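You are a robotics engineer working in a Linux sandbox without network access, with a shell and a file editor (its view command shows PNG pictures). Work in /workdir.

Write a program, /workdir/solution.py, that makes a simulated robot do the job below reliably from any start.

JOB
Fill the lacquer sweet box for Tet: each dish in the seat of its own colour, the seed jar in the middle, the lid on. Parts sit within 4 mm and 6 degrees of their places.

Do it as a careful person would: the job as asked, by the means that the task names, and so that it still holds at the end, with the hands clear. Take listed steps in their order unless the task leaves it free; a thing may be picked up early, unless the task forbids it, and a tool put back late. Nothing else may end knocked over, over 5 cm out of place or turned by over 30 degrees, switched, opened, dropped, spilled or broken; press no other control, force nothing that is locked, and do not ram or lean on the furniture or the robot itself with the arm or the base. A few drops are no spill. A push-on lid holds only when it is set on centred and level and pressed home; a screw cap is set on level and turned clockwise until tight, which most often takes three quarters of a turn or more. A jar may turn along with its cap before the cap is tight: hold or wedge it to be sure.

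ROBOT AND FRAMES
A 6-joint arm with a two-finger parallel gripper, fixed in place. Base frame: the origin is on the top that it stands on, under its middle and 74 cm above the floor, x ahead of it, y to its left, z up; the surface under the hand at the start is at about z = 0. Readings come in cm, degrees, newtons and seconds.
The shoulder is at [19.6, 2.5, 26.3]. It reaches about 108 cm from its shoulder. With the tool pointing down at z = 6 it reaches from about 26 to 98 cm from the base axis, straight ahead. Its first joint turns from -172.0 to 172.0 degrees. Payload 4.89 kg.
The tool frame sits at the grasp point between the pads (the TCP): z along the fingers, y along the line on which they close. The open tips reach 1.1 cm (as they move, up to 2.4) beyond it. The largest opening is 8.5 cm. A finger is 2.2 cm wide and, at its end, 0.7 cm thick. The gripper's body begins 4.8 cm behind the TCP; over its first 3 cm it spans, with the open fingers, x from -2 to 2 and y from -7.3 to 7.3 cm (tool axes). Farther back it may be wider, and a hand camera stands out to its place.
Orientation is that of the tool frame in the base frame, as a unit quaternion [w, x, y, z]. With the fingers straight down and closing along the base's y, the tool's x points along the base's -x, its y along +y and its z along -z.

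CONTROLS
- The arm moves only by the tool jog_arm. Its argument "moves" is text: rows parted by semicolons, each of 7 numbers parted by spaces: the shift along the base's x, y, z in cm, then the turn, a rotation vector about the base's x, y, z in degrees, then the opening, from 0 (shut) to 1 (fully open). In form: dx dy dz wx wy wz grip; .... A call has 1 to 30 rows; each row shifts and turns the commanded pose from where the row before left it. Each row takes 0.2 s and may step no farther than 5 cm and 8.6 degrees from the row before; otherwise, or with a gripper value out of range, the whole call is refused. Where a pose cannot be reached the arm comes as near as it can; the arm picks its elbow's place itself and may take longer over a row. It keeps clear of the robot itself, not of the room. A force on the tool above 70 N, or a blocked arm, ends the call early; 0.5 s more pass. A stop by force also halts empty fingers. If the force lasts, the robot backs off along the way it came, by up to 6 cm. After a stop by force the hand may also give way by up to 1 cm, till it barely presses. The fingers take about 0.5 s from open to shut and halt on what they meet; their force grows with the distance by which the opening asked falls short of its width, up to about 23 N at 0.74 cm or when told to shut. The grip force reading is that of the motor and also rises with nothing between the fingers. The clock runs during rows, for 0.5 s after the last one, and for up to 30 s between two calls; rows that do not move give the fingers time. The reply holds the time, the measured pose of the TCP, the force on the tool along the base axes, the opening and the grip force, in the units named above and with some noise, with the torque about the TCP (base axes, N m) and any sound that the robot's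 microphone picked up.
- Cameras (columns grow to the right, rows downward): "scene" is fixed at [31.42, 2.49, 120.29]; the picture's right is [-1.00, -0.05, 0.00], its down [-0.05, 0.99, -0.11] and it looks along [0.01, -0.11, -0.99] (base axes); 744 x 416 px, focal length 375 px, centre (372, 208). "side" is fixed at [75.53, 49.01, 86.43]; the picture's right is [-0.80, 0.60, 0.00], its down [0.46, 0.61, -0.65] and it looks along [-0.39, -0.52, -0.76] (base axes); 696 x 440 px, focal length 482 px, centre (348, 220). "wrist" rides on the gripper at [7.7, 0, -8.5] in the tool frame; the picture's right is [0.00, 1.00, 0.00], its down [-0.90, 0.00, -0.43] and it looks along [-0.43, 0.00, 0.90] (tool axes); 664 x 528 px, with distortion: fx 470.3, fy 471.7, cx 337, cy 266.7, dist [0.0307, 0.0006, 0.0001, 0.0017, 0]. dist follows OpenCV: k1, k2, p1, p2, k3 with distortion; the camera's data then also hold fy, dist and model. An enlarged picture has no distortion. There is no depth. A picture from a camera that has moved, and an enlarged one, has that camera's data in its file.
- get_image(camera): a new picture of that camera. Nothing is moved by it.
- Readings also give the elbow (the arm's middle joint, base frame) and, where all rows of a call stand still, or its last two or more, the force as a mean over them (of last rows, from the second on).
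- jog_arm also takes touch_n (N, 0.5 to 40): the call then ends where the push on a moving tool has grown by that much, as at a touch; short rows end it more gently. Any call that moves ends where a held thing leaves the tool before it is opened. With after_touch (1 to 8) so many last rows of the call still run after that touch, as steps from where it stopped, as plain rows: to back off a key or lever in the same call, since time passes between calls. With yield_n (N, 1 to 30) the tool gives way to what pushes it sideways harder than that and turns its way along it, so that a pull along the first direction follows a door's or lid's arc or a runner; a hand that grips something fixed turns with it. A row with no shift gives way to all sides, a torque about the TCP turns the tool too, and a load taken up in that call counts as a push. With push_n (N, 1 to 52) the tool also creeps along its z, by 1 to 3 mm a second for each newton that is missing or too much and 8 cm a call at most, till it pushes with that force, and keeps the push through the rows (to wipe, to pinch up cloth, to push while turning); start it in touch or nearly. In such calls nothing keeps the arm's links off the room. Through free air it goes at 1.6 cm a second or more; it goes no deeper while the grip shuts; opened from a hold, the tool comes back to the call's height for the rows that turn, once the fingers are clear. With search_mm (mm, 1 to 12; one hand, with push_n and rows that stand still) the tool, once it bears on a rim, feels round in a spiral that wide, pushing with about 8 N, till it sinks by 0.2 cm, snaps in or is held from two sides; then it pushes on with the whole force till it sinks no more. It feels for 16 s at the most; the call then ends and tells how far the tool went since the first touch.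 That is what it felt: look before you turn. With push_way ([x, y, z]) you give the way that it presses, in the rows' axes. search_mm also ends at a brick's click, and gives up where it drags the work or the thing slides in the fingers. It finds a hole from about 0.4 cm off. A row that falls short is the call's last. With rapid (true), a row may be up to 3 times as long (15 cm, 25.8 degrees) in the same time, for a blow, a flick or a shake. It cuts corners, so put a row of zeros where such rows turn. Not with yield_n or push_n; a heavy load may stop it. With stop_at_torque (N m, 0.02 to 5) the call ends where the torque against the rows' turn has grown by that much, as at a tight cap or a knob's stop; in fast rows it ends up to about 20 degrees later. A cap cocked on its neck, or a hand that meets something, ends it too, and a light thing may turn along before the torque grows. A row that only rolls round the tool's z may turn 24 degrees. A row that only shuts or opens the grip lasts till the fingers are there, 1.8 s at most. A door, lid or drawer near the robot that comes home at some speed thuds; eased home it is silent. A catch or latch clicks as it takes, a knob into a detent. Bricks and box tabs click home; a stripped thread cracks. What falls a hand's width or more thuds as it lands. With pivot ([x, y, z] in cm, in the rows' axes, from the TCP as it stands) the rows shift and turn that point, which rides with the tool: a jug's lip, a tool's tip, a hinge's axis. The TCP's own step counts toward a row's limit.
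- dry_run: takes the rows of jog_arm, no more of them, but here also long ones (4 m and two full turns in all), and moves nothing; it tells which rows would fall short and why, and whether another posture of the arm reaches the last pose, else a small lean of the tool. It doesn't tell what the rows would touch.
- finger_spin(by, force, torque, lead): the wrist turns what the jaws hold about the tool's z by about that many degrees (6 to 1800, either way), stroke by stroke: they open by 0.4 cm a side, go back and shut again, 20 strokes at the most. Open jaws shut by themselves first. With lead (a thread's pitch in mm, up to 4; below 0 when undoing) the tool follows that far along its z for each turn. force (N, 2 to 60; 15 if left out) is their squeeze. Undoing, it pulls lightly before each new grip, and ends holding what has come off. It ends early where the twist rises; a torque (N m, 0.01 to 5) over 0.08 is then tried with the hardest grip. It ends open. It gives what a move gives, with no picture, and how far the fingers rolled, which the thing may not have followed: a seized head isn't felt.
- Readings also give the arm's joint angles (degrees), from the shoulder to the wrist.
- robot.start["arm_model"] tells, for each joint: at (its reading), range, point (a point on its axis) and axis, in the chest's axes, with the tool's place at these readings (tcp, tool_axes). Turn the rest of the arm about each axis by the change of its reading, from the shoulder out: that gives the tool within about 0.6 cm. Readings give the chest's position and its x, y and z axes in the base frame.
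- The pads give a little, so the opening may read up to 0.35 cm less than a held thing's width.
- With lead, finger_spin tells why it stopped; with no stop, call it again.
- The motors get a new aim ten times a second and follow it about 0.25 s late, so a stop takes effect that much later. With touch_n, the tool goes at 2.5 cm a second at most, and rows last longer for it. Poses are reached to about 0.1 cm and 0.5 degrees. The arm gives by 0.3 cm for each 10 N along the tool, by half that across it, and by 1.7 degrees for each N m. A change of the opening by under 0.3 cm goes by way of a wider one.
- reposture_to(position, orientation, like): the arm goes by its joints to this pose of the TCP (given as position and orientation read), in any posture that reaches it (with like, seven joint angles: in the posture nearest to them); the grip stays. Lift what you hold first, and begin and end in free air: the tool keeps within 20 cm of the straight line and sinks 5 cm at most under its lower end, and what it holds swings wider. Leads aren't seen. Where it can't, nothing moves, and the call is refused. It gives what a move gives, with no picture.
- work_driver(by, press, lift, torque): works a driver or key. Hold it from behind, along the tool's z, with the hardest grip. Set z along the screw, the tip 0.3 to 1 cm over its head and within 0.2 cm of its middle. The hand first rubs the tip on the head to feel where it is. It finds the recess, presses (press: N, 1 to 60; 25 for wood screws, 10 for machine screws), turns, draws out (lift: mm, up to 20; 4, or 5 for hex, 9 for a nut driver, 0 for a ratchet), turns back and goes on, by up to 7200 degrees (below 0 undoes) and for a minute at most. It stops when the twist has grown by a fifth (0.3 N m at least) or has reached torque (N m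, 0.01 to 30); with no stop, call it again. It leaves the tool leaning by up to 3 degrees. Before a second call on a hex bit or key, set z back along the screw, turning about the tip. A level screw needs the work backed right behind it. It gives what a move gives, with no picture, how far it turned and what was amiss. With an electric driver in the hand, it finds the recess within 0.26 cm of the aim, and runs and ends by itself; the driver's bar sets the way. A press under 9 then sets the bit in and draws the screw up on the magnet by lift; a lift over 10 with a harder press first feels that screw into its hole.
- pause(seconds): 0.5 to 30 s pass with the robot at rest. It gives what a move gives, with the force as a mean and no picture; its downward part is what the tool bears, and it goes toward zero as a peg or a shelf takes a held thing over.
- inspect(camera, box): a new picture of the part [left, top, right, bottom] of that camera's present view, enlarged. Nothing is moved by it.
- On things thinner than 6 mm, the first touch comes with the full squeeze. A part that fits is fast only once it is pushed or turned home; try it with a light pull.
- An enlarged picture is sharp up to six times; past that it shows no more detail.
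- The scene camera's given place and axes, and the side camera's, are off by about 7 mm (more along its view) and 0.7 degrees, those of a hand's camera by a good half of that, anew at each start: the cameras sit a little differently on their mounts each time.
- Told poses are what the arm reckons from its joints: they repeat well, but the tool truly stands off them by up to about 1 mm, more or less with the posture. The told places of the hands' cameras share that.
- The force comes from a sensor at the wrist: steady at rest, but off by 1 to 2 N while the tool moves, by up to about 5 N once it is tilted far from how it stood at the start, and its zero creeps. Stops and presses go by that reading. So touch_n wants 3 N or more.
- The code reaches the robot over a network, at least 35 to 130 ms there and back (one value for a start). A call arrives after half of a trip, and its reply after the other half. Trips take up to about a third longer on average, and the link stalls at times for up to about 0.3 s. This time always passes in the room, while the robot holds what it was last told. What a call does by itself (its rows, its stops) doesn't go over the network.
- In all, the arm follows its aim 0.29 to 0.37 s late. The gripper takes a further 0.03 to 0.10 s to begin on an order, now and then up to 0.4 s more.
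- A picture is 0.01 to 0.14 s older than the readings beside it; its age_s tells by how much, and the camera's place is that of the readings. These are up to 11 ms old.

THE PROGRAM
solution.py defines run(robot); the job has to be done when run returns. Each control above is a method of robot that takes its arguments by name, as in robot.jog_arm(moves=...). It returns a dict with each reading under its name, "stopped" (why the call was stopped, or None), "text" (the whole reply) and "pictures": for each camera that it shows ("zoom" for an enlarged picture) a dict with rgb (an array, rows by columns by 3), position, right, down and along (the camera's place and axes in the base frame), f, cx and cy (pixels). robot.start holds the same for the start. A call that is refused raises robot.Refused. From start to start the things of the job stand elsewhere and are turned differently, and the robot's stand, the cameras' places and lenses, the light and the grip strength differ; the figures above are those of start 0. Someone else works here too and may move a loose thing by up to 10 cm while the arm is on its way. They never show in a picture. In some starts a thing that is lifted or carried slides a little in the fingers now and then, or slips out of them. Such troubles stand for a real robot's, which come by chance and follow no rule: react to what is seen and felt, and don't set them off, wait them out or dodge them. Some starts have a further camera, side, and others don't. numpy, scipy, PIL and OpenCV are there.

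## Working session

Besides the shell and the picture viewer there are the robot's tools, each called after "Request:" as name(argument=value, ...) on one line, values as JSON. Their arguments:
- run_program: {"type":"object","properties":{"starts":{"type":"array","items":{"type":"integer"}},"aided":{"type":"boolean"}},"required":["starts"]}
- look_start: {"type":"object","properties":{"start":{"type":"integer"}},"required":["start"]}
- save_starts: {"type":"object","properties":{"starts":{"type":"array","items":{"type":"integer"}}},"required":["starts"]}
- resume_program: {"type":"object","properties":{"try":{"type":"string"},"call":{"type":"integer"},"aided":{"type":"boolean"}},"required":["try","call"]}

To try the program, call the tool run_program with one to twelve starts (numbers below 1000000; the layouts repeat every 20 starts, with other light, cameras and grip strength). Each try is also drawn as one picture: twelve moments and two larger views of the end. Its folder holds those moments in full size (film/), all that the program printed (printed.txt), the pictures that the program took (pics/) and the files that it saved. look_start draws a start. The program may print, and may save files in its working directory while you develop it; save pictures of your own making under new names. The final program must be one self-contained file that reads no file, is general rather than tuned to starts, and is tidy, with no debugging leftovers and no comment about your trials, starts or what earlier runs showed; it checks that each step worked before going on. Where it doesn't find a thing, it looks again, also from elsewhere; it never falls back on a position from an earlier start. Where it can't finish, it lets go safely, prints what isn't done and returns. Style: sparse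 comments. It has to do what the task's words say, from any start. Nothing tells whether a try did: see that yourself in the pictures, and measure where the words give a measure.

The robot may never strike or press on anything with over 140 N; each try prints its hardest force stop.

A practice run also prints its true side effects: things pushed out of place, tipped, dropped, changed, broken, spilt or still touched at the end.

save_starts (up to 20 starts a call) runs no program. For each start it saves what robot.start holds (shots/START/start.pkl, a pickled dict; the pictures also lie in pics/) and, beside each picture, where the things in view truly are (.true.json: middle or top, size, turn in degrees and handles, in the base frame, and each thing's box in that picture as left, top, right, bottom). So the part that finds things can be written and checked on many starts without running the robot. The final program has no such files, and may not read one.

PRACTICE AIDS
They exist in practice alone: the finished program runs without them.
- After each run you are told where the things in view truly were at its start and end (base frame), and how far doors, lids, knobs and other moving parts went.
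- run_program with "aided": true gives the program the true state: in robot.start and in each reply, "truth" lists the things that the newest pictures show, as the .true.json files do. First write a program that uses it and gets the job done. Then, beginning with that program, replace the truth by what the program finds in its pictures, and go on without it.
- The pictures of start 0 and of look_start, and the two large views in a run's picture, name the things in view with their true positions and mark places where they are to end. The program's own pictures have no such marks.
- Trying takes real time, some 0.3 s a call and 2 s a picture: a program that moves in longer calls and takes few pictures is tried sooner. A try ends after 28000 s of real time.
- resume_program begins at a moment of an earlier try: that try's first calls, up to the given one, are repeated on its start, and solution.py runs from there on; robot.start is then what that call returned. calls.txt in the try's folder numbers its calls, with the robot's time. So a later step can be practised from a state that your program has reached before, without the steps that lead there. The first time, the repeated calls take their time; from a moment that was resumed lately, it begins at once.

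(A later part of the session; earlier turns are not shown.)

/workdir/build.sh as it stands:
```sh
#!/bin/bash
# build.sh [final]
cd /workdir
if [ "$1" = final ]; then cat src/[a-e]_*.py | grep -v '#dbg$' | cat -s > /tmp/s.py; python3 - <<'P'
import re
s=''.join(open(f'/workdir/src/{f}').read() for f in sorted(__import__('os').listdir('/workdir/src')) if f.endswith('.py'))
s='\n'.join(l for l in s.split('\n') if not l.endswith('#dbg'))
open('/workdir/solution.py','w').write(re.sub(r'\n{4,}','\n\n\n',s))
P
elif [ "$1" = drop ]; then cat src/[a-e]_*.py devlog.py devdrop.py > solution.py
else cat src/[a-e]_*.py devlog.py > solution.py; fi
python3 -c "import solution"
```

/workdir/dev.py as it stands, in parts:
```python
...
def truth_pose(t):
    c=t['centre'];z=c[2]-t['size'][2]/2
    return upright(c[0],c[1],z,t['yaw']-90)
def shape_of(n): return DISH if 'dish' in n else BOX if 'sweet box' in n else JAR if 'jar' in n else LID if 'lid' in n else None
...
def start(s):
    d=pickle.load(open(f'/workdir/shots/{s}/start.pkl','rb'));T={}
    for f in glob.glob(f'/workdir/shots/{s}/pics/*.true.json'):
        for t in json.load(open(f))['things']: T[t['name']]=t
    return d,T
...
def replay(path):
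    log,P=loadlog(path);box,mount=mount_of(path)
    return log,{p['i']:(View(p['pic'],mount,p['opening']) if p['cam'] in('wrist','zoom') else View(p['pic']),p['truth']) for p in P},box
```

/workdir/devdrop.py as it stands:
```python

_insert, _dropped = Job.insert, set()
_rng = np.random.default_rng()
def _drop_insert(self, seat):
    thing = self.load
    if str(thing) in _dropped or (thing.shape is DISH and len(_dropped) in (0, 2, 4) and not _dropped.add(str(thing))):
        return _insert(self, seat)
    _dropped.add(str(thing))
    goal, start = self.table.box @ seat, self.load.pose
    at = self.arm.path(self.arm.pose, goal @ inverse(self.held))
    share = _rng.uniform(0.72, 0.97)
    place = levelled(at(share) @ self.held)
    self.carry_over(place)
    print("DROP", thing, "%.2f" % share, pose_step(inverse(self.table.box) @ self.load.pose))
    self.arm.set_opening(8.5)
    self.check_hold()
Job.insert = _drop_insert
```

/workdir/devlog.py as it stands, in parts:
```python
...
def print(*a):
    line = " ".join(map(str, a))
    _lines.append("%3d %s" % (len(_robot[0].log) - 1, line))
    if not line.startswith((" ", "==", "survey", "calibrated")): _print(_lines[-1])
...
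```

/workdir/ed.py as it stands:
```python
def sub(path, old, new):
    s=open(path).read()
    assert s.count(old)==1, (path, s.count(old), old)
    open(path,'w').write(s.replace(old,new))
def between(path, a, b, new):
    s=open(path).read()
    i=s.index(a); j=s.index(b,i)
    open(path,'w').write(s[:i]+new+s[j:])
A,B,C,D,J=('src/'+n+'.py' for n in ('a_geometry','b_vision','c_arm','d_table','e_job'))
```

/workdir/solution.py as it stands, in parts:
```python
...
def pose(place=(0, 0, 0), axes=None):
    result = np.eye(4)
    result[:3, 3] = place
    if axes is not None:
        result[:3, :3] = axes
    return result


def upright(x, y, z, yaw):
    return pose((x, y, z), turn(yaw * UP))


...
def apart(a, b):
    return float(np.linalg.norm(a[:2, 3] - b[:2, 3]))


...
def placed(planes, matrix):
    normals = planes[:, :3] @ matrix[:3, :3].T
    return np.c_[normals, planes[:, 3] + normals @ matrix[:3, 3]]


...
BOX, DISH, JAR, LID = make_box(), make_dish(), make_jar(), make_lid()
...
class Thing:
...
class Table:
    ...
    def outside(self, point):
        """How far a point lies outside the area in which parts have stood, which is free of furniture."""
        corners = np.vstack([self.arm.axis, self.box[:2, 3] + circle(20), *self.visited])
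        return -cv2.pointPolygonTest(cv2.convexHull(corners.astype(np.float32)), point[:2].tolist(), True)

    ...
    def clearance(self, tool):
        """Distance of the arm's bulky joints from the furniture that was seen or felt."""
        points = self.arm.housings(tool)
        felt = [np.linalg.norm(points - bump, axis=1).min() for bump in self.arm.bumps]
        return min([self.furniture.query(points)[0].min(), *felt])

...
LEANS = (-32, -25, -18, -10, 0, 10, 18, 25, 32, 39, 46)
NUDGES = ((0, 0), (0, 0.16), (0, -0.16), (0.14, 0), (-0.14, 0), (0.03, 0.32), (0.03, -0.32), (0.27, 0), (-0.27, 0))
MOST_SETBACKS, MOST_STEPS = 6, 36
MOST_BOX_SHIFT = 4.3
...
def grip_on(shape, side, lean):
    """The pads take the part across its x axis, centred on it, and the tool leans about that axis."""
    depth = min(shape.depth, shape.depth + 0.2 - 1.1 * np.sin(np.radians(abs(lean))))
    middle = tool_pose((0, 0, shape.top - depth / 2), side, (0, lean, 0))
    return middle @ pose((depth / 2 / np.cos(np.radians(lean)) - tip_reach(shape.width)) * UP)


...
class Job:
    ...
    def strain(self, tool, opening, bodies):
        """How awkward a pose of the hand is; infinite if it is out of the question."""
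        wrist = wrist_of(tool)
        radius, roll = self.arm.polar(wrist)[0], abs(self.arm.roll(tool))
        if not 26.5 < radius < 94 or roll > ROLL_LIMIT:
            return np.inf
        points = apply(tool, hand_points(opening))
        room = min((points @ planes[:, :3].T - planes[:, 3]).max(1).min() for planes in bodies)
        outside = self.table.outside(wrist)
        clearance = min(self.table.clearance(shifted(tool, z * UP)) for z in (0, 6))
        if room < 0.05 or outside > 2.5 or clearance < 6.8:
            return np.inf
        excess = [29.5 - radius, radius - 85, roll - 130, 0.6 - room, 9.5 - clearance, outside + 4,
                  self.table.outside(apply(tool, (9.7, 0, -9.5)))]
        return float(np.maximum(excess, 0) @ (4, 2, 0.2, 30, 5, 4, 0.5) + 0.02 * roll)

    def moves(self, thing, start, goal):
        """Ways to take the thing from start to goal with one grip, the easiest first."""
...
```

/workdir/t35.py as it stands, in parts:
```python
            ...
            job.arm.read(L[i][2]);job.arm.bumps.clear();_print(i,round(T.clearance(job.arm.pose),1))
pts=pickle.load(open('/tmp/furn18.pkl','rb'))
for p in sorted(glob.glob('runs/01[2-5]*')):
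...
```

```bash
cd /workdir && grep "^ *\(12[5-9]\|1[3-9][0-9]\|2[0-9][0-9]\) " runs/017_start18/trace.txt | grep -v "measure\|levels\|still\| box " | cut -c1-170; python3 - <<'P'
import pickle
log=pickle.load(open('/workdir/runs/017_start18/log.pkl','rb'))
for i in list(range(134,143))+list(range(152,158))+list(range(167,173)):
    n,kw,r=log[i]
    if n=='jog_arm': print(i,r['position'],r['opening'],r['gripper_force'],[(t['centre'],t['yaw'],t.get('tilt')) for t in r['truth'] if 'red' in t['name']],r['stopped'])
P
grep -h "move" runs/017*/trace.txt | awk '$NF<12'
```

```text
125       down [ 0.01 -0.07 -0.01 -0.21 -0.13 -0.22] [ 0.2 -0.2 -1.2]
130 == red dish [  0.  -14.7 -15.1 -20.  -12.9 -17.4] ('red ', array([-0.09, -0.69, -0.45, -0.18]))
131    move True (-90, 0) cost 4 6.6 clear 21.1
134       near ('red ', array([ 0.04, -0.16,  0.  ,  0.28]))
139       closed 0.87 [-0.02  0.01 -0.    0.   -0.    0.11] -0.04461892899272613
140 the red dish slipped from the fingers
144 == red dish [  0.  -19.  -19.3 -25.2 -16.  -22.1] ('red ', array([-0.04, -0.82, -0.53,  0.05]))
145    move True (-90, 10) cost 12 6.6 clear 16.6
148       near ('red ', array([ 0.04, -0.18,  0.  ,  0.48]))
153       closed 0.62 [-0.03  0.03 -0.    0.   -0.    0.14] -0.009977965315335952
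155 the red dish slipped from the fingers
159 == red dish [  0.   -9.5  -9.7 -12.6  -8.  -11.1] ('red ', array([ 0.12, -0.8 , -0.59,  0.07]))
160    move True (90, 0) cost 5 6.6 clear 24.9
163       near ('red ', array([ 0.1 , -0.12,  0.  , -0.31]))
168       closed 0.52 [ 0.07 -0.01 -0.   -0.    0.    0.19] 0.0650078777413776
170 the red dish slipped from the fingers
178       hunt 22 ('0.81', array([ 36.6 , -25.95,   1.1 ,   4.58,   5.57, -81.86]))
178 == red dish [  0.   -9.5  -9.7 -12.6  -8.  -11.1] ('red ', array([ 0.04, -0.15,  0.09,  0.04]))
179    move True (90, 10) cost 11 6.6 clear 27.7
182       near ('red ', array([ 0.14, -0.27, -0.2 , -0.23]))
187       closed 0.73 [ 0.08  0.03  0.    0.    0.   -0.33] 0.025284537493832176
190       held 0.91 1.06 [ 0.01 -0.03  0.    0.    0.   -0.  ] 5.32
193       held 0.77 0.93 [ 0.01 -0.03  0.    0.    0.    0.  ] 5.32
193       filled [True]
195       down [ 0.04  0.   -0.03  0.03  0.09 -0.47] [-0.4  0.5  0.4]
208       scan -108.29284043255021 1548
210 == green dish [-13.  -16.    0.  -12.  -14.9 -12.8] ('gree', array([ 0.2 , -0.09,  0.16, -2.69]))
213       spot [ 58.49 -15.59]
213       spot [ 57.48 -18.29]
213       spot [ 59.12 -12.77]
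213       spot [ 56.1  -20.83]
213       spot [59.34 -9.89]
213       spot [ 62.32 -16.72]
213       spot [ 54.38 -23.15]
213       spot [59.17 -7.  ]
215 == yellow dish [-11.7   0.   -8.9 -14.9 -14.9 -13.6] ('yell', array([ 0.12, -0.33, -0.08,  0.79]))
216    move True (-90, -10) cost 13 6.6 clear 20.9
219       near ('yell', array([ 0.09, -0.15,  0.  ,  0.67]))
224       closed 0.57 [-0.04 -0.   -0.    0.   -0.    0.13] -0.044744372594873016
228       held 0.66 0.82 [-0.01 -0.01 -0.01  0.   -0.    0.  ] 5.32
231       held 0.68 0.84 [-0.01 -0.01 -0.01  0.    0.    0.  ] 5.32
233       down [-0.01 -0.04  0.02  0.08 -0.11 -0.13] [0.3 0.1 0.8]
238 == green dish [-17.9 -21.9   0.  -16.5 -20.4 -17.5] ('gree', array([ 0.19,  0.01,  0.24, -2.59]))
241       spot [ 58.52 -15.64]
241       spot [ 57.51 -18.34]
241       spot [ 59.15 -12.82]
241       spot [ 56.13 -20.88]
241       spot [59.38 -9.94]
241       spot [ 62.36 -16.78]
241       spot [ 54.41 -23.19]
241       spot [59.21 -7.06]
242 Not in place: green dish, jar, lid
135 [31.51, -38.26, 7.5] 6.6 0.0 [([31.6, -38.2, 2.6], 102.0, 0)] None
137 [31.58, -38.22, 4.96] 6.6 0.0 [([31.6, -38.2, 2.6], 102.0, 0)] None
138 [31.59, -38.22, 4.98] 5.32 42.1 [([31.6, -38.2, 2.6], 102.0, 0)] None
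140 [31.58, -38.24, 10.57] 0.0 33.8 [([31.7, -38.5, 2.6], 112.0, 0)] stopped in row 8: the held thing left the tool; the commanded pose is now the measured one
141 [38.08, -8.56, 19.01] 8.53 0.1 [([31.7, -38.5, 2.6], 112.0, 0)] None
152 [31.78, -38.77, 4.89] 5.32 41.2 [([31.7, -38.5, 2.6], 112.0, 0)] None
154 [31.8, -38.79, 10.55] 5.32 41.8 [([31.7, -38.5, 8.2], 112.0, 0)] None
155 [36.65, -27.65, 10.61] 0.0 31.2 [([36.0, -32.0, 2.6], 74.0, 0)] stopped in row 14: the held thing left the tool; the commanded pose is now the measured one
156 [38.13, -8.51, 18.96] 8.53 0.1 [([36.0, -32.0, 2.6], 74.0, 0)] None
167 [36.13, -32.03, 4.99] 5.32 41.6 [([36.1, -32.0, 2.6], 74.0, 0)] None
169 [36.11, -32.03, 10.75] 5.32 41.1 [([36.1, -32.0, 8.3], 74.0, 0)] None
170 [38.2, -21.16, 10.71] 0.0 30.5 [([36.6, -26.0, 2.8], 8.0, 5)] stopped in row 13: the held thing left the tool; the commanded pose is now the measured one
171 [38.17, -8.53, 19.0] 8.53 0.1 [([36.6, -26.0, 2.8], 8.0, 5)] None
 54    move True (90, 39) cost 50 6.6 clear 8.9
139    move True (-90, 0) cost 17 6.6 clear 10.5
 54    move True (-90, 32) cost 49 6.6 clear 9.0
 70    move True (-90, 32) cost 65 6.6 clear 8.9
176    move True (-90, 0) cost 23 6.6 clear 9.1
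 56    move True (90, -18) cost 33 6.6 clear 10.1
 88    move True (90, 0) cost 34 6.6 clear 7.4
```

```bash
cd /workdir && python3 - <<'P'
from ed import *
sub(J,'''        outside = self.table.outside(wrist)
''','''        outside = self.table.outside(wrist)
        away = apart(pose(wrist), self.table.box) - apart(tool, self.table.box)
''')
sub(J,"or outside > 2.5 or","or min(outside, away) > 2.5 or")
sub(J,"MOST_SETBACKS, MOST_STEPS = 6, 36","MOST_SETBACKS, MOST_STEPS = 8, 40")
P
./build.sh; cat > t36.py <<'P'
import sys,pickle,glob,types
from solution import *
import solution
from dev import replay,truth_pose,shape_of
pr=solution._print
log,V,box=replay('016_start18');T=V[max(V)][1]
job=Job(types.SimpleNamespace(start=log[0][2]));t=job.table;t.box=box;t.furniture=cKDTree(pickle.load(open('/tmp/furn18.pkl','rb')))
t.visited=[np.array(x['centre'][:2]) for n,x in T.items() if shape_of(n)];base=list(t.visited)
green=Thing(DISH,truth_pose(T['green sweet dish']));t.things=[green]
pr([(m.key,round(m.cost),round(t.clearance(m.start@m.grip),1)) for m in job.moves(green,green.pose,green.pose) if m.opening>6.5])
base=[p for p in base if p[1]>-60]
for y in (-48,-52,-56,-60,-64):
    row=[]
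    for x in (14,18,22,26,30,34,38):
        t.visited=base+[np.array([x,y])];n=0
        for yaw in range(0,180,20):
            p=upright(x,y,0,yaw);bodies=[placed(BOX.body[0],box)]
            n+=any(job.strain(p@grip_on(DISH,s,l),6.6,bodies)<np.inf for s in(90,-90) for l in LEANS)
        row.append(n)
    pr(y,row)
P
python3 t36.py
```

```text
[((90, 25), 95, np.float64(9.5)), ((90, 18), 107, np.float64(6.9)), ((90, 32), 107, np.float64(12.1)), ((-90, -18), 109, np.float64(6.9)), ((90, 39), 120, np.float64(13.1)), ((-90, -25), 127, np.float64(9.5)), ((90, 46), 132, np.float64(13.9)), ((-90, -32), 170, np.float64(12.1))]
-48 [9, 9, 9, 9, 9, 9, 9]
-52 [9, 9, 9, 9, 9, 9, 9]
-56 [7, 8, 8, 9, 9, 9, 9]
-60 [6, 6, 7, 8, 8, 8, 9]
-64 [3, 3, 4, 6, 7, 8, 9]
```

Request:
run_program(starts=[18,38], aided=true)

```text
start 18: the program ran to its end; ended at 521 s after 278 calls; force stops 0; side effects: none; picture: runs/018_start18/film.png
truly, at the start (base frame, cm): lacquer sweet box middle [38.7, -9.5, 1.6], turned -5.0 degrees; blue sweet dish middle [26.8, -27.9, 2.6], turned -177.0 degrees; red sweet dish middle [31.6, -38.2, 2.6], turned 102.0 degrees; white sweet dish middle [21.0, -43.3, 2.6], turned 58.0 degrees; green sweet dish middle [32.6, -61.1, 1.8], turned 4.0 degrees; pink sweet dish middle [50.3, -49.1, 1.8], turned -55.0 degrees; yellow sweet dish middle [51.3, -37.2, 1.8], turned -153.0 degrees; seed jar middle [57.7, 2.8, 2.8], turned 21.0 degrees; lacquer lid middle [29.9, 25.9, 5.4], turned 87.0 degrees; bamboo board middle [31.0, -39.5, 0.6], turned 90.0 degrees
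truly, at the end (base frame, cm): lacquer sweet box middle [38.7, -9.5, 1.6], turned -5.0 degrees; blue sweet dish middle [39.2, -3.3, 3.4], turned 175.0 degrees; red sweet dish middle [38.1, -15.7, 3.4], turned -5.0 degrees; white sweet dish middle [33.0, -12.3, 3.4], turned -65.0 degrees; green sweet dish middle [44.3, -6.9, 3.4], turned 115.0 degrees; pink sweet dish middle [33.5, -5.9, 3.4], turned -125.0 degrees; yellow sweet dish middle [43.8, -13.1, 3.4], turned 55.0 degrees; seed jar middle [38.6, -9.5, 4.4], turned -44.0 degrees; lacquer lid middle [38.6, -9.6, 6.2], turned -65.0 degrees; bamboo board middle [31.0, -39.5, 0.6], turned 90.0 degrees; bamboo board middle [28.5, 22.5, 0.6], turned 87.0 degrees
truly, parts that move: racket key slides from 0 (shut) to 2 (open) mm: -0 at the start, -0 to -0 on the way, -0 at the end
278 The box is filled and closed.
real 686 s cpu 28 s

start 38: the program ran to its end; ended at 479 s after 267 calls; force stops 0; side effects: none; picture: runs/018_start38/film.png
truly, at the start (base frame, cm): lacquer sweet box middle [38.7, -9.5, 1.6], turned -5.0 degrees; blue sweet dish middle [26.8, -27.9, 2.6], turned -177.0 degrees; red sweet dish middle [31.6, -38.2, 2.6], turned 102.0 degrees; white sweet dish middle [21.0, -43.3, 2.6], turned 58.0 degrees; green sweet dish middle [32.6, -61.1, 1.8], turned 4.0 degrees; pink sweet dish middle [50.3, -49.1, 1.8], turned -55.0 degrees; yellow sweet dish middle [51.3, -37.2, 1.8], turned -153.0 degrees; seed jar middle [57.7, 2.8, 2.8], turned 21.0 degrees; lacquer lid middle [29.9, 25.9, 5.4], turned 87.0 degrees; bamboo board middle [28.5, 22.5, 0.6], turned 87.0 degrees
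truly, at the end (base frame, cm): lacquer sweet box middle [38.7, -9.5, 1.6], turned -5.0 degrees; blue sweet dish middle [39.2, -3.4, 3.4], turned 174.0 degrees; red sweet dish middle [38.1, -15.7, 3.4], turned -5.0 degrees; white sweet dish middle [33.0, -12.1, 3.4], turned -65.0 degrees; green sweet dish middle [44.3, -6.9, 3.4], turned 114.0 degrees; pink sweet dish middle [33.6, -5.9, 3.4], turned -125.0 degrees; yellow sweet dish middle [43.8, -13.1, 3.4], turned 55.0 degrees; seed jar middle [38.7, -9.5, 4.4], turned -44.0 degrees; lacquer lid middle [38.6, -9.6, 6.2], turned -65.0 degrees; bamboo board middle [31.0, -39.5, 0.6], turned 90.0 degrees; bamboo board middle [28.5, 22.5, 0.6], turned 87.0 degrees
truly, parts that move: racket key slides from 0 (shut) to 2 (open) mm: -0 at the start, -0 to -0 on the way, -0 at the end
267 The box is filled and closed.
real 637 s cpu 27 s
```

```bash
cd /workdir && cp -r src src_018 && ./build.sh drop && echo ok
```

```text
ok
```

Request:
run_program(starts=[13,8,15], aided=true)

```text
start 13: the program ran to its end; ended at 553 s after 272 calls; force stops 0; side effects: none; picture: runs/019_start13/film.png
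truly, at the start (base frame, cm): lacquer sweet box middle [39.8, -7.5, 1.6], turned 90.0 degrees; blue sweet dish middle [40.0, -50.0, 2.6], turned 90.0 degrees; red sweet dish middle [40.0, -39.5, 2.6], turned -90.0 degrees; white sweet dish middle [57.1, -18.0, 1.8], turned -8.0 degrees; green sweet dish middle [52.0, -44.3, 1.8], turned 48.0 degrees; pink sweet dish middle [25.3, -48.0, 2.6], turned -150.0 degrees; yellow sweet dish middle [25.8, -28.2, 2.6], turned 79.0 degrees; seed jar middle [56.5, 1.4, 2.8], turned -150.0 degrees; lacquer lid middle [32.7, 27.4, 5.4], turned 89.0 degrees; bamboo board middle [31.5, 23.9, 0.6], turned 89.0 degrees
truly, at the end (base frame, cm): lacquer sweet box middle [39.8, -7.5, 1.6], turned 90.0 degrees; blue sweet dish middle [33.6, -7.5, 3.4], turned -90.0 degrees; red sweet dish middle [53.6, -22.1, 1.8], turned 21.0 degrees; white sweet dish middle [42.9, -12.9, 3.4], turned 30.0 degrees; green sweet dish middle [36.6, -2.1, 3.4], turned -150.0 degrees; pink sweet dish middle [36.6, -12.9, 3.4], turned -30.0 degrees; yellow sweet dish middle [42.9, -2.1, 3.4], turned 150.0 degrees; seed jar middle [56.5, 1.4, 2.8], turned -150.0 degrees; lacquer lid middle [32.7, 27.4, 5.4], turned 89.0 degrees; bamboo board middle [31.5, 23.9, 0.6], turned 89.0 degrees; bamboo board middle [31.0, -39.5, 0.6], turned 90.0 degrees
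 87 DROP green dish 0.94 [ -1.12   3.78   6.77   0.41  -0.17 109.4 ]
 88 the green dish slipped from the fingers
173 DROP yellow dish 0.86 [ 2.28  0.96  6.77  0.16 -0.21 50.34]
174 the yellow dish slipped from the fingers
255 DROP red dish 0.80 [  7.14  -6.11   6.72   0.05   0.   -36.59]
256 the red dish slipped from the fingers
272 Not in place: red dish, jar, lid
real 746 s cpu 55 s

start 8: the program ran to its end; ended at 523 s after 277 calls; force stops 0; side effects: none; picture: runs/019_start8/film.png
truly, at the start (base frame, cm): lacquer sweet box middle [41.4, -7.5, 1.6], turned -170.0 degrees; blue sweet dish middle [50.4, -50.8, 1.8], turned -38.0 degrees; red sweet dish middle [36.1, -31.5, 2.6], turned 4.0 degrees; white sweet dish middle [52.4, -36.3, 1.8], turned 117.0 degrees; green sweet dish middle [26.5, -50.5, 2.6], turned -99.0 degrees; pink sweet dish middle [28.1, -40.1, 2.6], turned 81.0 degrees; yellow sweet dish middle [19.4, -32.7, 2.6], turned -109.0 degrees; seed jar middle [47.1, 12.6, 2.8], turned 148.0 degrees; lacquer lid middle [29.4, 27.1, 5.4], turned 86.0 degrees; racket charging dock middle [7.0, -64.0, 30.1], turned -180.0 degrees; bamboo board middle [27.6, -40.0, 0.6], turned 81.0 degrees; mosquito racket middle [7.0, -64.0, 50.9], turned 180.0 degrees
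truly, at the end (base frame, cm): lacquer sweet box middle [41.4, -7.5, 1.6], turned -170.0 degrees; blue sweet dish middle [42.4, -13.8, 3.4], turned 10.0 degrees; red sweet dish middle [40.3, -1.4, 3.4], turned -170.0 degrees; white sweet dish middle [46.1, -3.5, 3.4], turned 130.0 degrees; green sweet dish middle [36.5, -11.5, 3.4], turned -50.0 degrees; pink sweet dish middle [47.3, -9.7, 3.4], turned 70.0 degrees; yellow sweet dish middle [35.6, -5.4, 3.4], turned -110.0 degrees; seed jar middle [47.1, 12.6, 2.8], turned 148.0 degrees; lacquer lid middle [29.4, 27.1, 5.4], turned 86.0 degrees; bamboo board middle [28.9, 25.2, 0.6], turned 91.0 degrees; bamboo board middle [27.6, -40.1, 0.6], turned 81.0 degrees
truly, parts that move: racket key slides from 0 (shut) to 2 (open) mm: -0 at the start, -0 to -0 on the way, -0 at the end
 93 DROP green dish 0.86 [ -8.53  -4.65   6.55  -0.09  -0.05 173.04]
 94 the green dish slipped from the fingers
187 DROP blue dish 0.81 [  -4.03  -12.5     6.58    0.12    0.4  -129.32]
188 the blue dish slipped from the fingers
203 the fingers did not get down to the blue dish
264 DROP pink dish 0.92 [  0.94  -7.37   6.59   0.02  -0.56 -59.  ]
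265 the pink dish slipped from the fingers
277 Not in place: pink dish, jar, lid
real 705 s cpu 57 s

start 15: the program ran to its end; ended at 574 s after 293 calls; force stops 0; side effects: none; picture: runs/019_start15/film.png
truly, at the start (base frame, cm): lacquer sweet box middle [32.2, -14.2, 1.6], turned 93.0 degrees; blue sweet dish middle [20.0, -38.9, 2.6], turned -43.0 degrees; red sweet dish middle [32.3, -52.6, 2.6], turned -178.0 degrees; white sweet dish middle [44.6, -34.6, 2.2], turned -41.0 degrees; green sweet dish middle [48.5, -46.0, 1.8], turned -92.0 degrees; pink sweet dish middle [19.2, -50.4, 2.6], turned 23.0 degrees; yellow sweet dish middle [30.1, -35.7, 2.6], turned -92.0 degrees; seed jar middle [52.5, -21.2, 2.8], turned -29.0 degrees; lacquer lid middle [33.7, 23.3, 5.4], turned 121.0 degrees; bamboo board middle [29.1, -46.1, 0.6], turned 88.0 degrees
truly, at the end (base frame, cm): lacquer sweet box middle [32.2, -14.2, 1.6], turned 93.0 degrees; blue sweet dish middle [29.5, -20.2, 4.5], turned -59.0 degrees; red sweet dish middle [38.9, -18.7, 4.7], turned 104.0 degrees; white sweet dish middle [44.6, -34.6, 2.2], turned -41.0 degrees; green sweet dish middle [28.8, -8.9, 3.4], turned -147.0 degrees; pink sweet dish middle [19.2, -50.4, 2.6], turned 23.0 degrees; yellow sweet dish middle [35.0, -8.6, 3.4], turned 153.0 degrees; seed jar middle [52.5, -21.2, 2.8], turned -29.0 degrees; lacquer lid middle [33.7, 23.3, 5.4], turned 121.0 degrees; bamboo board middle [29.1, -46.1, 0.6], turned 88.0 degrees; bamboo board middle [28.9, 19.2, 0.6], turned 85.0 degrees
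truly, parts that move: racket key slides from 0 (shut) to 2 (open) mm: -0 at the start, -0 to -0 on the way, -0 at the end
 86 DROP blue dish 0.74 [  -5.88   -6.13    6.48    0.14    0.47 -168.31]
 87 the blue dish slipped from the fingers
104 the fingers did not get down to the blue dish
123 the fingers did not get down to the blue dish
141 the fingers did not get down to the blue dish
159 the fingers did not get down to the blue dish
177 the fingers did not get down to the blue dish
195 the fingers did not get down to the blue dish
213 the fingers did not get down to the blue dish
276 DROP red dish 0.84 [ 7.42 -5.32  9.6   0.19  0.1  13.89]
277 the red dish slipped from the fingers
293 Not in place: red dish, blue dish, pink dish, white dish, jar, lid
real 745 s cpu 79 s
```

```bash
cd /workdir && ls && wc -l src/* && cat build.sh && cat src/e_job.py
```

```text
build.sh
cal0.pkl
data8.py
dev.py
dev0.py
devdrop.py
devfit.py
devlog.py
devscan.py
ed.py
exp1.py
exp2.py
exp3.py
exp4.py
exp5.py
exp6.py
exp7.py
f1.py
f2.py
f3.py
ik.py
mont.py
moved.py
pics
runs
shots
show.py
solution.py
src
src_012
src_015
src_018
start0
stats.py
t1.py
t10.py
t11.py
t12.py
t13.py
t14.py
t15.py
t16.py
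t17.py
t18.py
t19.py
t2.py
t20.py
t21.py
t22.py
t23.py
t24.py
t3.py
t30.py
t31.py
t32.py
t33.py
t34.py
t35.py
t36.py
t4.py
t5.py
t6.py
t7.py
t8.py
t9.py
tile.py
  256 src/a_geometry.py
  357 src/b_vision.py
  164 src/c_arm.py
  422 src/d_table.py
  404 src/e_job.py
 1603 total
#!/bin/bash
# build.sh [final]
cd /workdir
if [ "$1" = final ]; then cat src/[a-e]_*.py | grep -v '#dbg$' | cat -s > /tmp/s.py; python3 - <<'P'
import re
s=''.join(open(f'/workdir/src/{f}').read() for f in sorted(__import__('os').listdir('/workdir/src')) if f.endswith('.py'))
s='\n'.join(l for l in s.split('\n') if not l.endswith('#dbg'))
open('/workdir/solution.py','w').write(re.sub(r'\n{4,}','\n\n\n',s))
P
elif [ "$1" = drop ]; then cat src/[a-e]_*.py devlog.py devdrop.py > solution.py
else cat src/[a-e]_*.py devlog.py > solution.py; fi
python3 -c "import solution"


# ---------------------------------------------------------------- the job

LEANS = (-32, -25, -18, -10, 0, 10, 18, 25, 32, 39, 46)
NUDGES = ((0, 0), (0, 0.16), (0, -0.16), (0.14, 0), (-0.14, 0), (0.03, 0.32), (0.03, -0.32), (0.27, 0), (-0.27, 0))
MOST_SETBACKS, MOST_STEPS = 8, 40
MOST_BOX_SHIFT = 4.3
POISE = WALL_TOP + 0.5


@dataclass
class Move:
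    cost: float
    start: np.ndarray
    goal: np.ndarray
    grip: np.ndarray    # the tool's pose in the part's frame
    opening: float
    key: tuple


def grip_on(shape, side, lean):
    """The pads take the part across its x axis, centred on it, and the tool leans about that axis."""
    depth = min(shape.depth, shape.depth + 0.2 - 1.1 * np.sin(np.radians(abs(lean))))
    middle = tool_pose((0, 0, shape.top - depth / 2), side, (0, lean, 0))
    return middle @ pose((depth / 2 / np.cos(np.radians(lean)) - tip_reach(shape.width)) * UP)


def hand_points(opening):
    pad, tip = opening / 2, tip_reach(opening)
    finger = [(pad, tip), (pad + 0.75, tip), (pad, tip - 1.5), (pad + 0.9, tip - 1.5), (pad + 2, tip - 3), (7.3, -4.8)]
    points = [(x, side * y, z) for x in (-1.1, 0, 1.1) for side in (1, -1) for y, z in finger]
    return np.array(points + [(x, y, z) for x in (-5.4, 9.7) for y in (-1.7, 1.7) for z in (-8, -11.8)])


def variants(matrix, shape):
    """The poses in which the part looks the same."""
    return [matrix @ upright(0, 0, 0, yaw) for yaw in range(0, 360, shape.period or 30)]


class Job:
    def __init__(self, robot):
        self.arm = Arm(robot)
        self.table = Table(robot, self.arm)
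        self.load = self.held = None    # the thing in the hand, and its pose in the tool's frame
        self.blocked, self.box_drawn = [], False

    # planning

    def strain(self, tool, opening, bodies):
        """How awkward a pose of the hand is; infinite if it is out of the question."""
        wrist = wrist_of(tool)
        radius, roll = self.arm.polar(wrist)[0], abs(self.arm.roll(tool))
        if not 26.5 < radius < 94 or roll > ROLL_LIMIT:
            return np.inf
        points = apply(tool, hand_points(opening))
        room = min((points @ planes[:, :3].T - planes[:, 3]).max(1).min() for planes in bodies)
        outside = self.table.outside(wrist)
        away = apart(pose(wrist), self.table.box) - apart(tool, self.table.box)
        clearance = min(self.table.clearance(shifted(tool, z * UP)) for z in (0, 6))
        if room < 0.05 or min(outside, away) > 2.5 or clearance < 6.8:
            return np.inf
        excess = [29.5 - radius, radius - 85, roll - 130, 0.6 - room, 9.5 - clearance, outside + 4,
                  self.table.outside(apply(tool, (9.7, 0, -9.5)))]
        return float(np.maximum(excess, 0) @ (4, 2, 0.2, 30, 5, 4, 0.5) + 0.02 * roll)

    def moves(self, thing, start, goal):
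        """Ways to take the thing from start to goal with one grip, the easiest first."""
        shape, moves = thing.shape, []
        bodies = self.table.bodies(thing) + [placed(BOX.body[0], self.table.box)]
        for side, lean, margin in itertools.product((90, -90) if shape is DISH else (90,), LEANS, (1.3, 0.7)):
            grip, opening = grip_on(shape, side, lean), shape.width + margin
            (first, a), (second, b) = (
                min(((self.strain(end @ grip, width, bodies), end) for end in variants(place, shape)),
                    key=lambda pair: pair[0])
                for place, width in ((start, opening), (goal, shape.width + 0.8)))
            cost = first + second + 0.5 * abs(lean) + 4 * max(-18 - lean, 0) + 20 * (1.3 - margin)
            cost += 15 * thing.tried.count((side, lean))
            if cost < np.inf:
                moves.append(Move(cost, a, b, grip, opening, (side, lean)))
        return sorted(moves, key=lambda move: move.cost)

    def reachable(self, moves):
        """The first move that the arm can make, with some room for error at its start."""
        checked = set()
        for move in moves:
            if move.key not in checked and len(checked) < 10:
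                checked.add(move.key)
                start, goal = (shifted(end, -0.5 * UP) @ move.grip for end in (move.start, move.goal))
                radius, angle = self.arm.polar(wrist_of(start))
                start = shifted(start, lifted(heading(angle), 0) * (1.2 if radius > 60 else -0.4))
                if self.arm.reaches(*(shifted(end, z * UP) for end in (start, goal) for z in (6, 0, 6))):
                    return move
        return None

    def way_home(self, thing):
        others = [other.pose for other in self.table.things if other is not thing]
        if thing.home is None or apart(thing.home, self.table.box) < 17 or min(apart(thing.home, p) for p in others) < 8:
            return None
        return self.reachable(self.moves(thing, thing.pose, thing.home))

    def detour(self, thing, goal):
        """A move to a bare spot on the table from which another grip takes the thing to its goal."""
        for spot in itertools.islice(self.table.bare_spots(thing), 8):
            print("      spot", spot)  #dbg
            stops = [upright(*spot, 0, yaw) for yaw in range(0, thing.shape.period or 1, 30)]
            routes = [(self.moves(thing, thing.pose, stop), self.moves(thing, stop, goal)) for stop in stops]
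            for first, second in sorted(filter(all, routes), key=lambda r: r[0][0].cost + r[1][0].cost)[:2]:
                move = self.reachable(second) and self.reachable(first)
                if move:
                    return move
        return None

    # handling

    def check_hold(self):
        if abs(self.arm.opening - self.load.shape.width) > 0.5:
            thing, self.load = self.load, None
            thing.pose, thing.fallen = at_height(levelled(self.arm.pose @ self.held), BOARD / 2), True
            raise Setback(f"the {thing} slipped from the fingers")

    def carry(self, *places, **options):
        """Move the load through these poses of its own; False if the arm was stopped."""
        done = self.arm.go(*(place @ inverse(self.held) for place in places), **options)
        self.check_hold()
        self.load.pose = self.arm.pose @ self.held
        return done

    def carry_over(self, goal, rise=0):
        start = self.arm.pose @ self.held
        z = self.table.cruise(self.arm.pose, goal @ inverse(self.held), self.load)
        z += rise + self.load.shape.radius * np.sin(np.radians(tilt_of(start)))
        z = max(z, start[2, 3] + 1.5 * (start[2, 3] < 6))
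        z += self.table.headroom(*(at_height(end, z) @ inverse(self.held) for end in (start, goal)))
        require(self.carry(at_height(start, z), speed=0.35) and self.carry(at_height(goal, z), speed=0.7),
                f"the {self.load} could not be carried to its place")

    def check_load(self):
        """Look at how the load sits in the fingers; it may have slid."""
        view, thing = self.table.look(), self.load
        shape, guess, fixed = thing.shape, view.hand @ self.held, (0.04, 0.04, 0.04, 0, 0, 0)
        least = 0.75 * shape.support
        if shape is LID:
            found = fit([view], shape, guess, (0.15, 0.4, 0.6, 4, 1, 3))
        else:
            found = fit([view], shape, guess, fixed)
            least = max(least, found.support + 0.3 * shape.support)
            if least < 0.8 and shape is DISH:
                found = fit([view], shape, thing.pattern.follow(view, guess), fixed)
            elif least < 0.8:
                found = fit([view], shape, guess, (0.1, 0.1, 0.6, 0, 0, 0))
        print("      held %.2f %.2f" % (found.support, least), pose_step(inverse(guess) @ found.pose), self.arm.opening)  #dbg
        if found.support > least:
            self.held = inverse(view.hand) @ found.pose
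        thing.pose = view.hand @ self.held
        return view

    def approach(self, thing, move, views):
        """Bring the open hand over the thing and measure it from there."""
        arm, table = self.arm, self.table
        tool = move.start @ move.grip
        hover = at_height(move.start, max(table.cruise(tool, tool, thing), move.start[2, 3] + 4)) @ move.grip
        inward = lifted(unit((table.box - hover)[:2, 3]), 0) * (apart(hover, table.box) > 14)
        table.travel(arm.within(shifted(hover, 6 * inward), 29), move.opening)
        if not arm.go(hover, touch_n=6):
            thing.tried.append(move.key)
            arm.go(shifted(arm.aim, 4 * inward), speed=0.3)
            raise Setback(f"the way to the {thing} is blocked")
        found = table.pin_down([*views, table.look()], thing, move.start)
        require(found, f"the {thing} is not where it was")
        print("      near", self.versus(thing, found.pose))  #dbg
        table.note(thing, found.pose)

    def pick(self, thing, move):
        arm, table, shape = self.arm, self.table, thing.shape
        tool = thing.pose @ move.grip
        thing.tried.append(move.key)
        require(arm.go(shifted(tool, (shape.depth + 1) * UP), speed=0.3), f"the way to the {thing} is blocked")
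        still = fit([table.look()], shape, thing.pose, (0.1, 0.1, 0.1, 0, 0, 0), table.bodies(thing))
        print("      still %.2f %.2f" % (still.support, still.seen))  #dbg
        require(still.support > 0.65 * shape.support, f"the {thing} is not where it was")
        require(arm.go(tool, touch_n=5, speed=0.08), f"the fingers did not get down to the {thing}")
        arm.set_opening(0)
        if abs(arm.opening - shape.width) > 0.4:
            arm.set_opening(move.opening)
            raise Setback(f"the fingers did not close on the {thing}")
        view = table.look()
        aside = apply(inverse(view.hand) @ thing.pose, (shape.top - shape.depth / 2) * UP)[1]
        thing.pose = shifted(thing.pose, -aside * view.hand[:3, 1])
        found = fit([view], shape, thing.pose, (0.12, 0.12, 0, 0, 0, 0.5 * bool(shape.period)))
        print("      closed %.2f" % found.support, pose_step(inverse(thing.pose) @ found.pose), aside)  #dbg
        thing.pose = thing.pose @ step_pose(0.6 * pose_step(inverse(thing.pose) @ found.pose))
        if shape is DISH:
            thing.pattern = Pattern(view, thing.pose)
        thing.fallen = False
        self.load, self.held = thing, inverse(view.hand) @ thing.pose

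    def lower(self, goal):
        """Let the load down until it bears; True if it does so at the goal's height."""
        self.carry(shifted(goal, -0.7 * UP), touch_n=4, speed=0.04)
        print("      down", pose_step(inverse(goal) @ self.load.pose), self.arm.force)  #dbg
        return bool(self.arm.stopped) and self.load.pose[2, 3] - goal[2, 3] < 0.4

    def release(self):
        thing, self.load = self.load, None
        self.arm.set_opening(thing.shape.width + 0.8)
        self.arm.go(shifted(self.arm.aim, 5 * UP), speed=0.3)

    def set_down(self, goal):
        self.carry_over(goal)
        self.carry(shifted(goal, 1.8 * UP), touch_n=5)
        if not self.arm.stopped:
            self.lower(shifted(goal, -BOARD * UP))
        require(self.arm.stopped, f"nothing bears the {self.load} there")
        self.release()

    def sight(self):
        """Look at the load and the box below it, which a lid hides; False if the box is not seen."""
        view = self.check_load()
        return self.load.shape is LID or self.table.follow_box(view)

    def sink(self, spot):
        """Carry the load over its spot in the box and down between its neighbours; False if it snags."""
        table, rise = self.table, 0
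        for _ in range(4):
            self.carry_over(table.box @ spot, rise)
            if not self.sight():
                rise = 5
            elif apart(self.load.pose, table.box @ spot) < 1.2:
                break
        else:
            raise Setback("the box is not where it was")
        goal = table.box @ spot
        over = at_height(goal, table.cruise(goal, goal, self.load))
        self.carry(over, speed=0.4)
        if self.carry(at_height(goal, POISE), touch_n=4, speed=0.08):
            return True
        self.carry(at_height(self.load.pose, over[2, 3]), speed=0.3)
        return False

    def insert(self, seat):
        thing, table, poised, snags = self.load, self.table, False, 0
        for nudge in NUDGES:
            spot = seat @ pose((*nudge, 0))
            if not poised and not self.sink(spot):
                snags += 1
                require(snags < 5, f"something is in the way of the {thing}")
                continue
            self.sight()
            goal = table.box @ spot
            poised = apart(self.load.pose, goal) < 1.2
            if poised:
                self.carry(at_height(goal, POISE), speed=0.3)
                if self.lower(goal):
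                    break
                self.carry(at_height(self.load.pose, POISE), speed=0.2)
        else:
            raise Setback(f"the {thing} does not go into its place")
        if thing.shape is LID:
            self.carry(shifted(self.load.pose, -0.5 * UP), touch_n=8, speed=0.02)
            print("      press", pose_step(inverse(goal) @ self.load.pose), self.arm.force)  #dbg
        self.release()
        thing.seat, thing.pose = seat, table.box @ seat
        if thing.shape is LID:
            self.arm.go(shifted(self.arm.aim, 6 * UP))
        table.review([thing], table.look())

    def draw_box_back(self):
        """Pull a box that was moved out of reach part of the way back, by the wall of an empty seat."""
        arm, table = self.arm, self.table
        way = lifted((table.first_box - table.box)[:2, 3], 0)
        shift = unit(way) * min(np.linalg.norm(way), MOST_BOX_SHIFT)
        empty = set(table.seats) - {table.seats[dish.paint] for dish in table.seated(DISH)}
        bodies = table.bodies()
        grips = [upright(0, 0, 0, angle) @ tool_pose((9.35, 0, WALL_TOP - 1 + tip_reach(0.7)), side)
                 for angle in empty for side in (90, -90)]
        grip = min(grips, key=lambda g: self.strain(table.box @ g, 2.5, bodies) - (table.box @ g)[:3, 3] @ unit(way))
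        table.travel(shifted(table.box @ grip, 6 * UP), 2.5)
        before = table.box
        require(table.follow_box(table.look()) and apart(table.box, before) < 1, "the box is not where it was")
        tool = table.box @ grip
        require(arm.go(tool, touch_n=5, speed=0.1), "the fingers did not get down to the box's wall")
        arm.set_opening(0)
        if 0.2 < arm.opening < 1.2:
            self.box_drawn = True
            arm.go(shifted(tool, shift), touch_n=20, speed=0.1)
            table.set_box(shifted(table.box, lifted((arm.pose - tool)[:2, 3], 0)))
        arm.set_opening(2.5)
        arm.go(shifted(arm.aim, 6 * UP), speed=0.3)
        table.review_all()

    # the order of work

    def seat_of(self, thing):
        return dish_seat(self.table.seats[thing.paint]) if thing.shape is DISH else pose(FLOOR * UP)

    def stage(self):
        return next((shape for shape, count in NEEDED.items() if len(self.table.seated(shape)) < count), None)

    def choose(self, shape):
        """The next thing to put in: of the dishes, the one whose seat is nearest to the robot."""
        table = self.table
        things = table.assign_paints() if shape is DISH else table.all(shape)
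        return min((thing for thing in things if thing.setbacks < MOST_SETBACKS and thing not in self.blocked),
                   key=lambda thing: self.arm.polar((table.box @ self.seat_of(thing))[:3, 3])[0], default=None)

    def put_in(self, thing):
        table, shape = self.table, thing.shape
        if shape is JAR:
            table.review_all()
        table.scan(thing)
        views = table.revisit(thing)
        print("==", thing, thing.tint.round(1), self.versus(thing, thing.pose))  #dbg
        if not views or thing is not self.choose(shape):
            return
        goal = table.box @ self.seat_of(thing)
        direct = self.reachable(self.moves(thing, thing.pose, goal))
        if not direct and not self.reachable(self.moves(thing, goal, goal)):
            if shape is DISH and not self.box_drawn and apart(table.box, table.first_box) > 1.5:
                return self.draw_box_back()
            return self.blocked.append(thing)
        # What lies in the box or aslant cannot be measured well, so it goes back on the table first.
        astray = shape is not LID and (apart(thing.pose, table.box) < 14 or tilt_of(thing.pose) > 10)
        move = (astray and self.way_home(thing)) or (not astray and direct) or self.detour(thing, goal) or direct
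        if not move:
            return self.blocked.append(thing)
        print("   move", move is direct, move.key, "cost %.0f" % move.cost, move.opening, "clear %.1f" % table.clearance(move.start @ move.grip))  #dbg
        seat = inverse(table.box) @ move.goal
        if shape is LID and not table.covered():
            table.travel(at_height(move.goal, 9) @ move.grip)
            table.review_all(table.look())
        self.approach(thing, move, views)
        self.pick(thing, move)
        if move is direct:
            self.insert(seat)
        else:
            self.set_down(move.goal)
            thing.tried.clear()
        self.blocked.clear()

    def let_go(self):
        """Put the load back where it stood, or else down where it is, and raise the hand."""
        try:
            if self.load and self.load.home is not None:
                self.set_down(turned_like(self.load.home, self.load.pose, self.load.shape.period))
        except Setback as why:
            print(why)
        if self.load:
            self.arm.go(shifted(self.arm.aim, -(self.arm.pose @ self.held)[2, 3] * UP), touch_n=4, speed=0.06)
            self.release()
        if self.arm.aim[2, 3] < 10.5:
            self.arm.go(at_height(self.arm.aim, 10.5), speed=0.4)

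    def work(self):
        table, troubled = self.table, False
        table.find_box()
        for _ in range(MOST_STEPS):
            shape, thing = self.stage(), None
            if shape is None:
                return
            try:
                if troubled and not table.covered():
                    troubled = False
                    table.review_all()
                table.take_stock(shape)
                thing = self.choose(shape)
                if thing is None:
                    return
                self.put_in(thing)
            except Setback as why:
                print(why)
                if thing:
                    thing.setbacks += 1
                troubled = True
                self.let_go()

    def finish(self):
        table = self.table
        self.let_go()
        if table.box is not None:
            above = lifted(table.box[:2, 3], 24)
            table.travel(self.arm.within(tool_pose(above, self.arm.bearing(above)), 33))

    def undone(self):
        seated = {dish.paint for dish in self.table.seated(DISH)}
        return ([f"{name} dish" for paint, name in enumerate(PAINTS) if paint not in seated]
                + [shape.name for shape in (JAR, LID) if not self.table.seated(shape)])

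    def versus(self, thing, matrix):  #dbg
        truth = [t for t in getattr(self.arm.robot, "truth", {}).values() if thing.shape.name in t["name"]]  #dbg
        if not truth: return "", np.zeros(4)  #dbg
        t = min(truth, key=lambda t: np.hypot(*(t["centre"][:2] - matrix[:2, 3])))  #dbg
        return t["name"][:4], np.r_[apply(matrix, thing.shape.top / 2 * UP) - t["centre"], wrap(yaw_of(matrix) + 90 - t["yaw"], thing.shape.period or 1e-9)]  #dbg


def run(robot):
    job = Job(robot)
    for part in (job.work, job.finish):
        try:
            part()
        except (Setback, robot.Refused) as why:
            print(why)
    undone = job.undone()
    print("Not in place: " + ", ".join(undone) if undone else "The box is filled and closed.")
```

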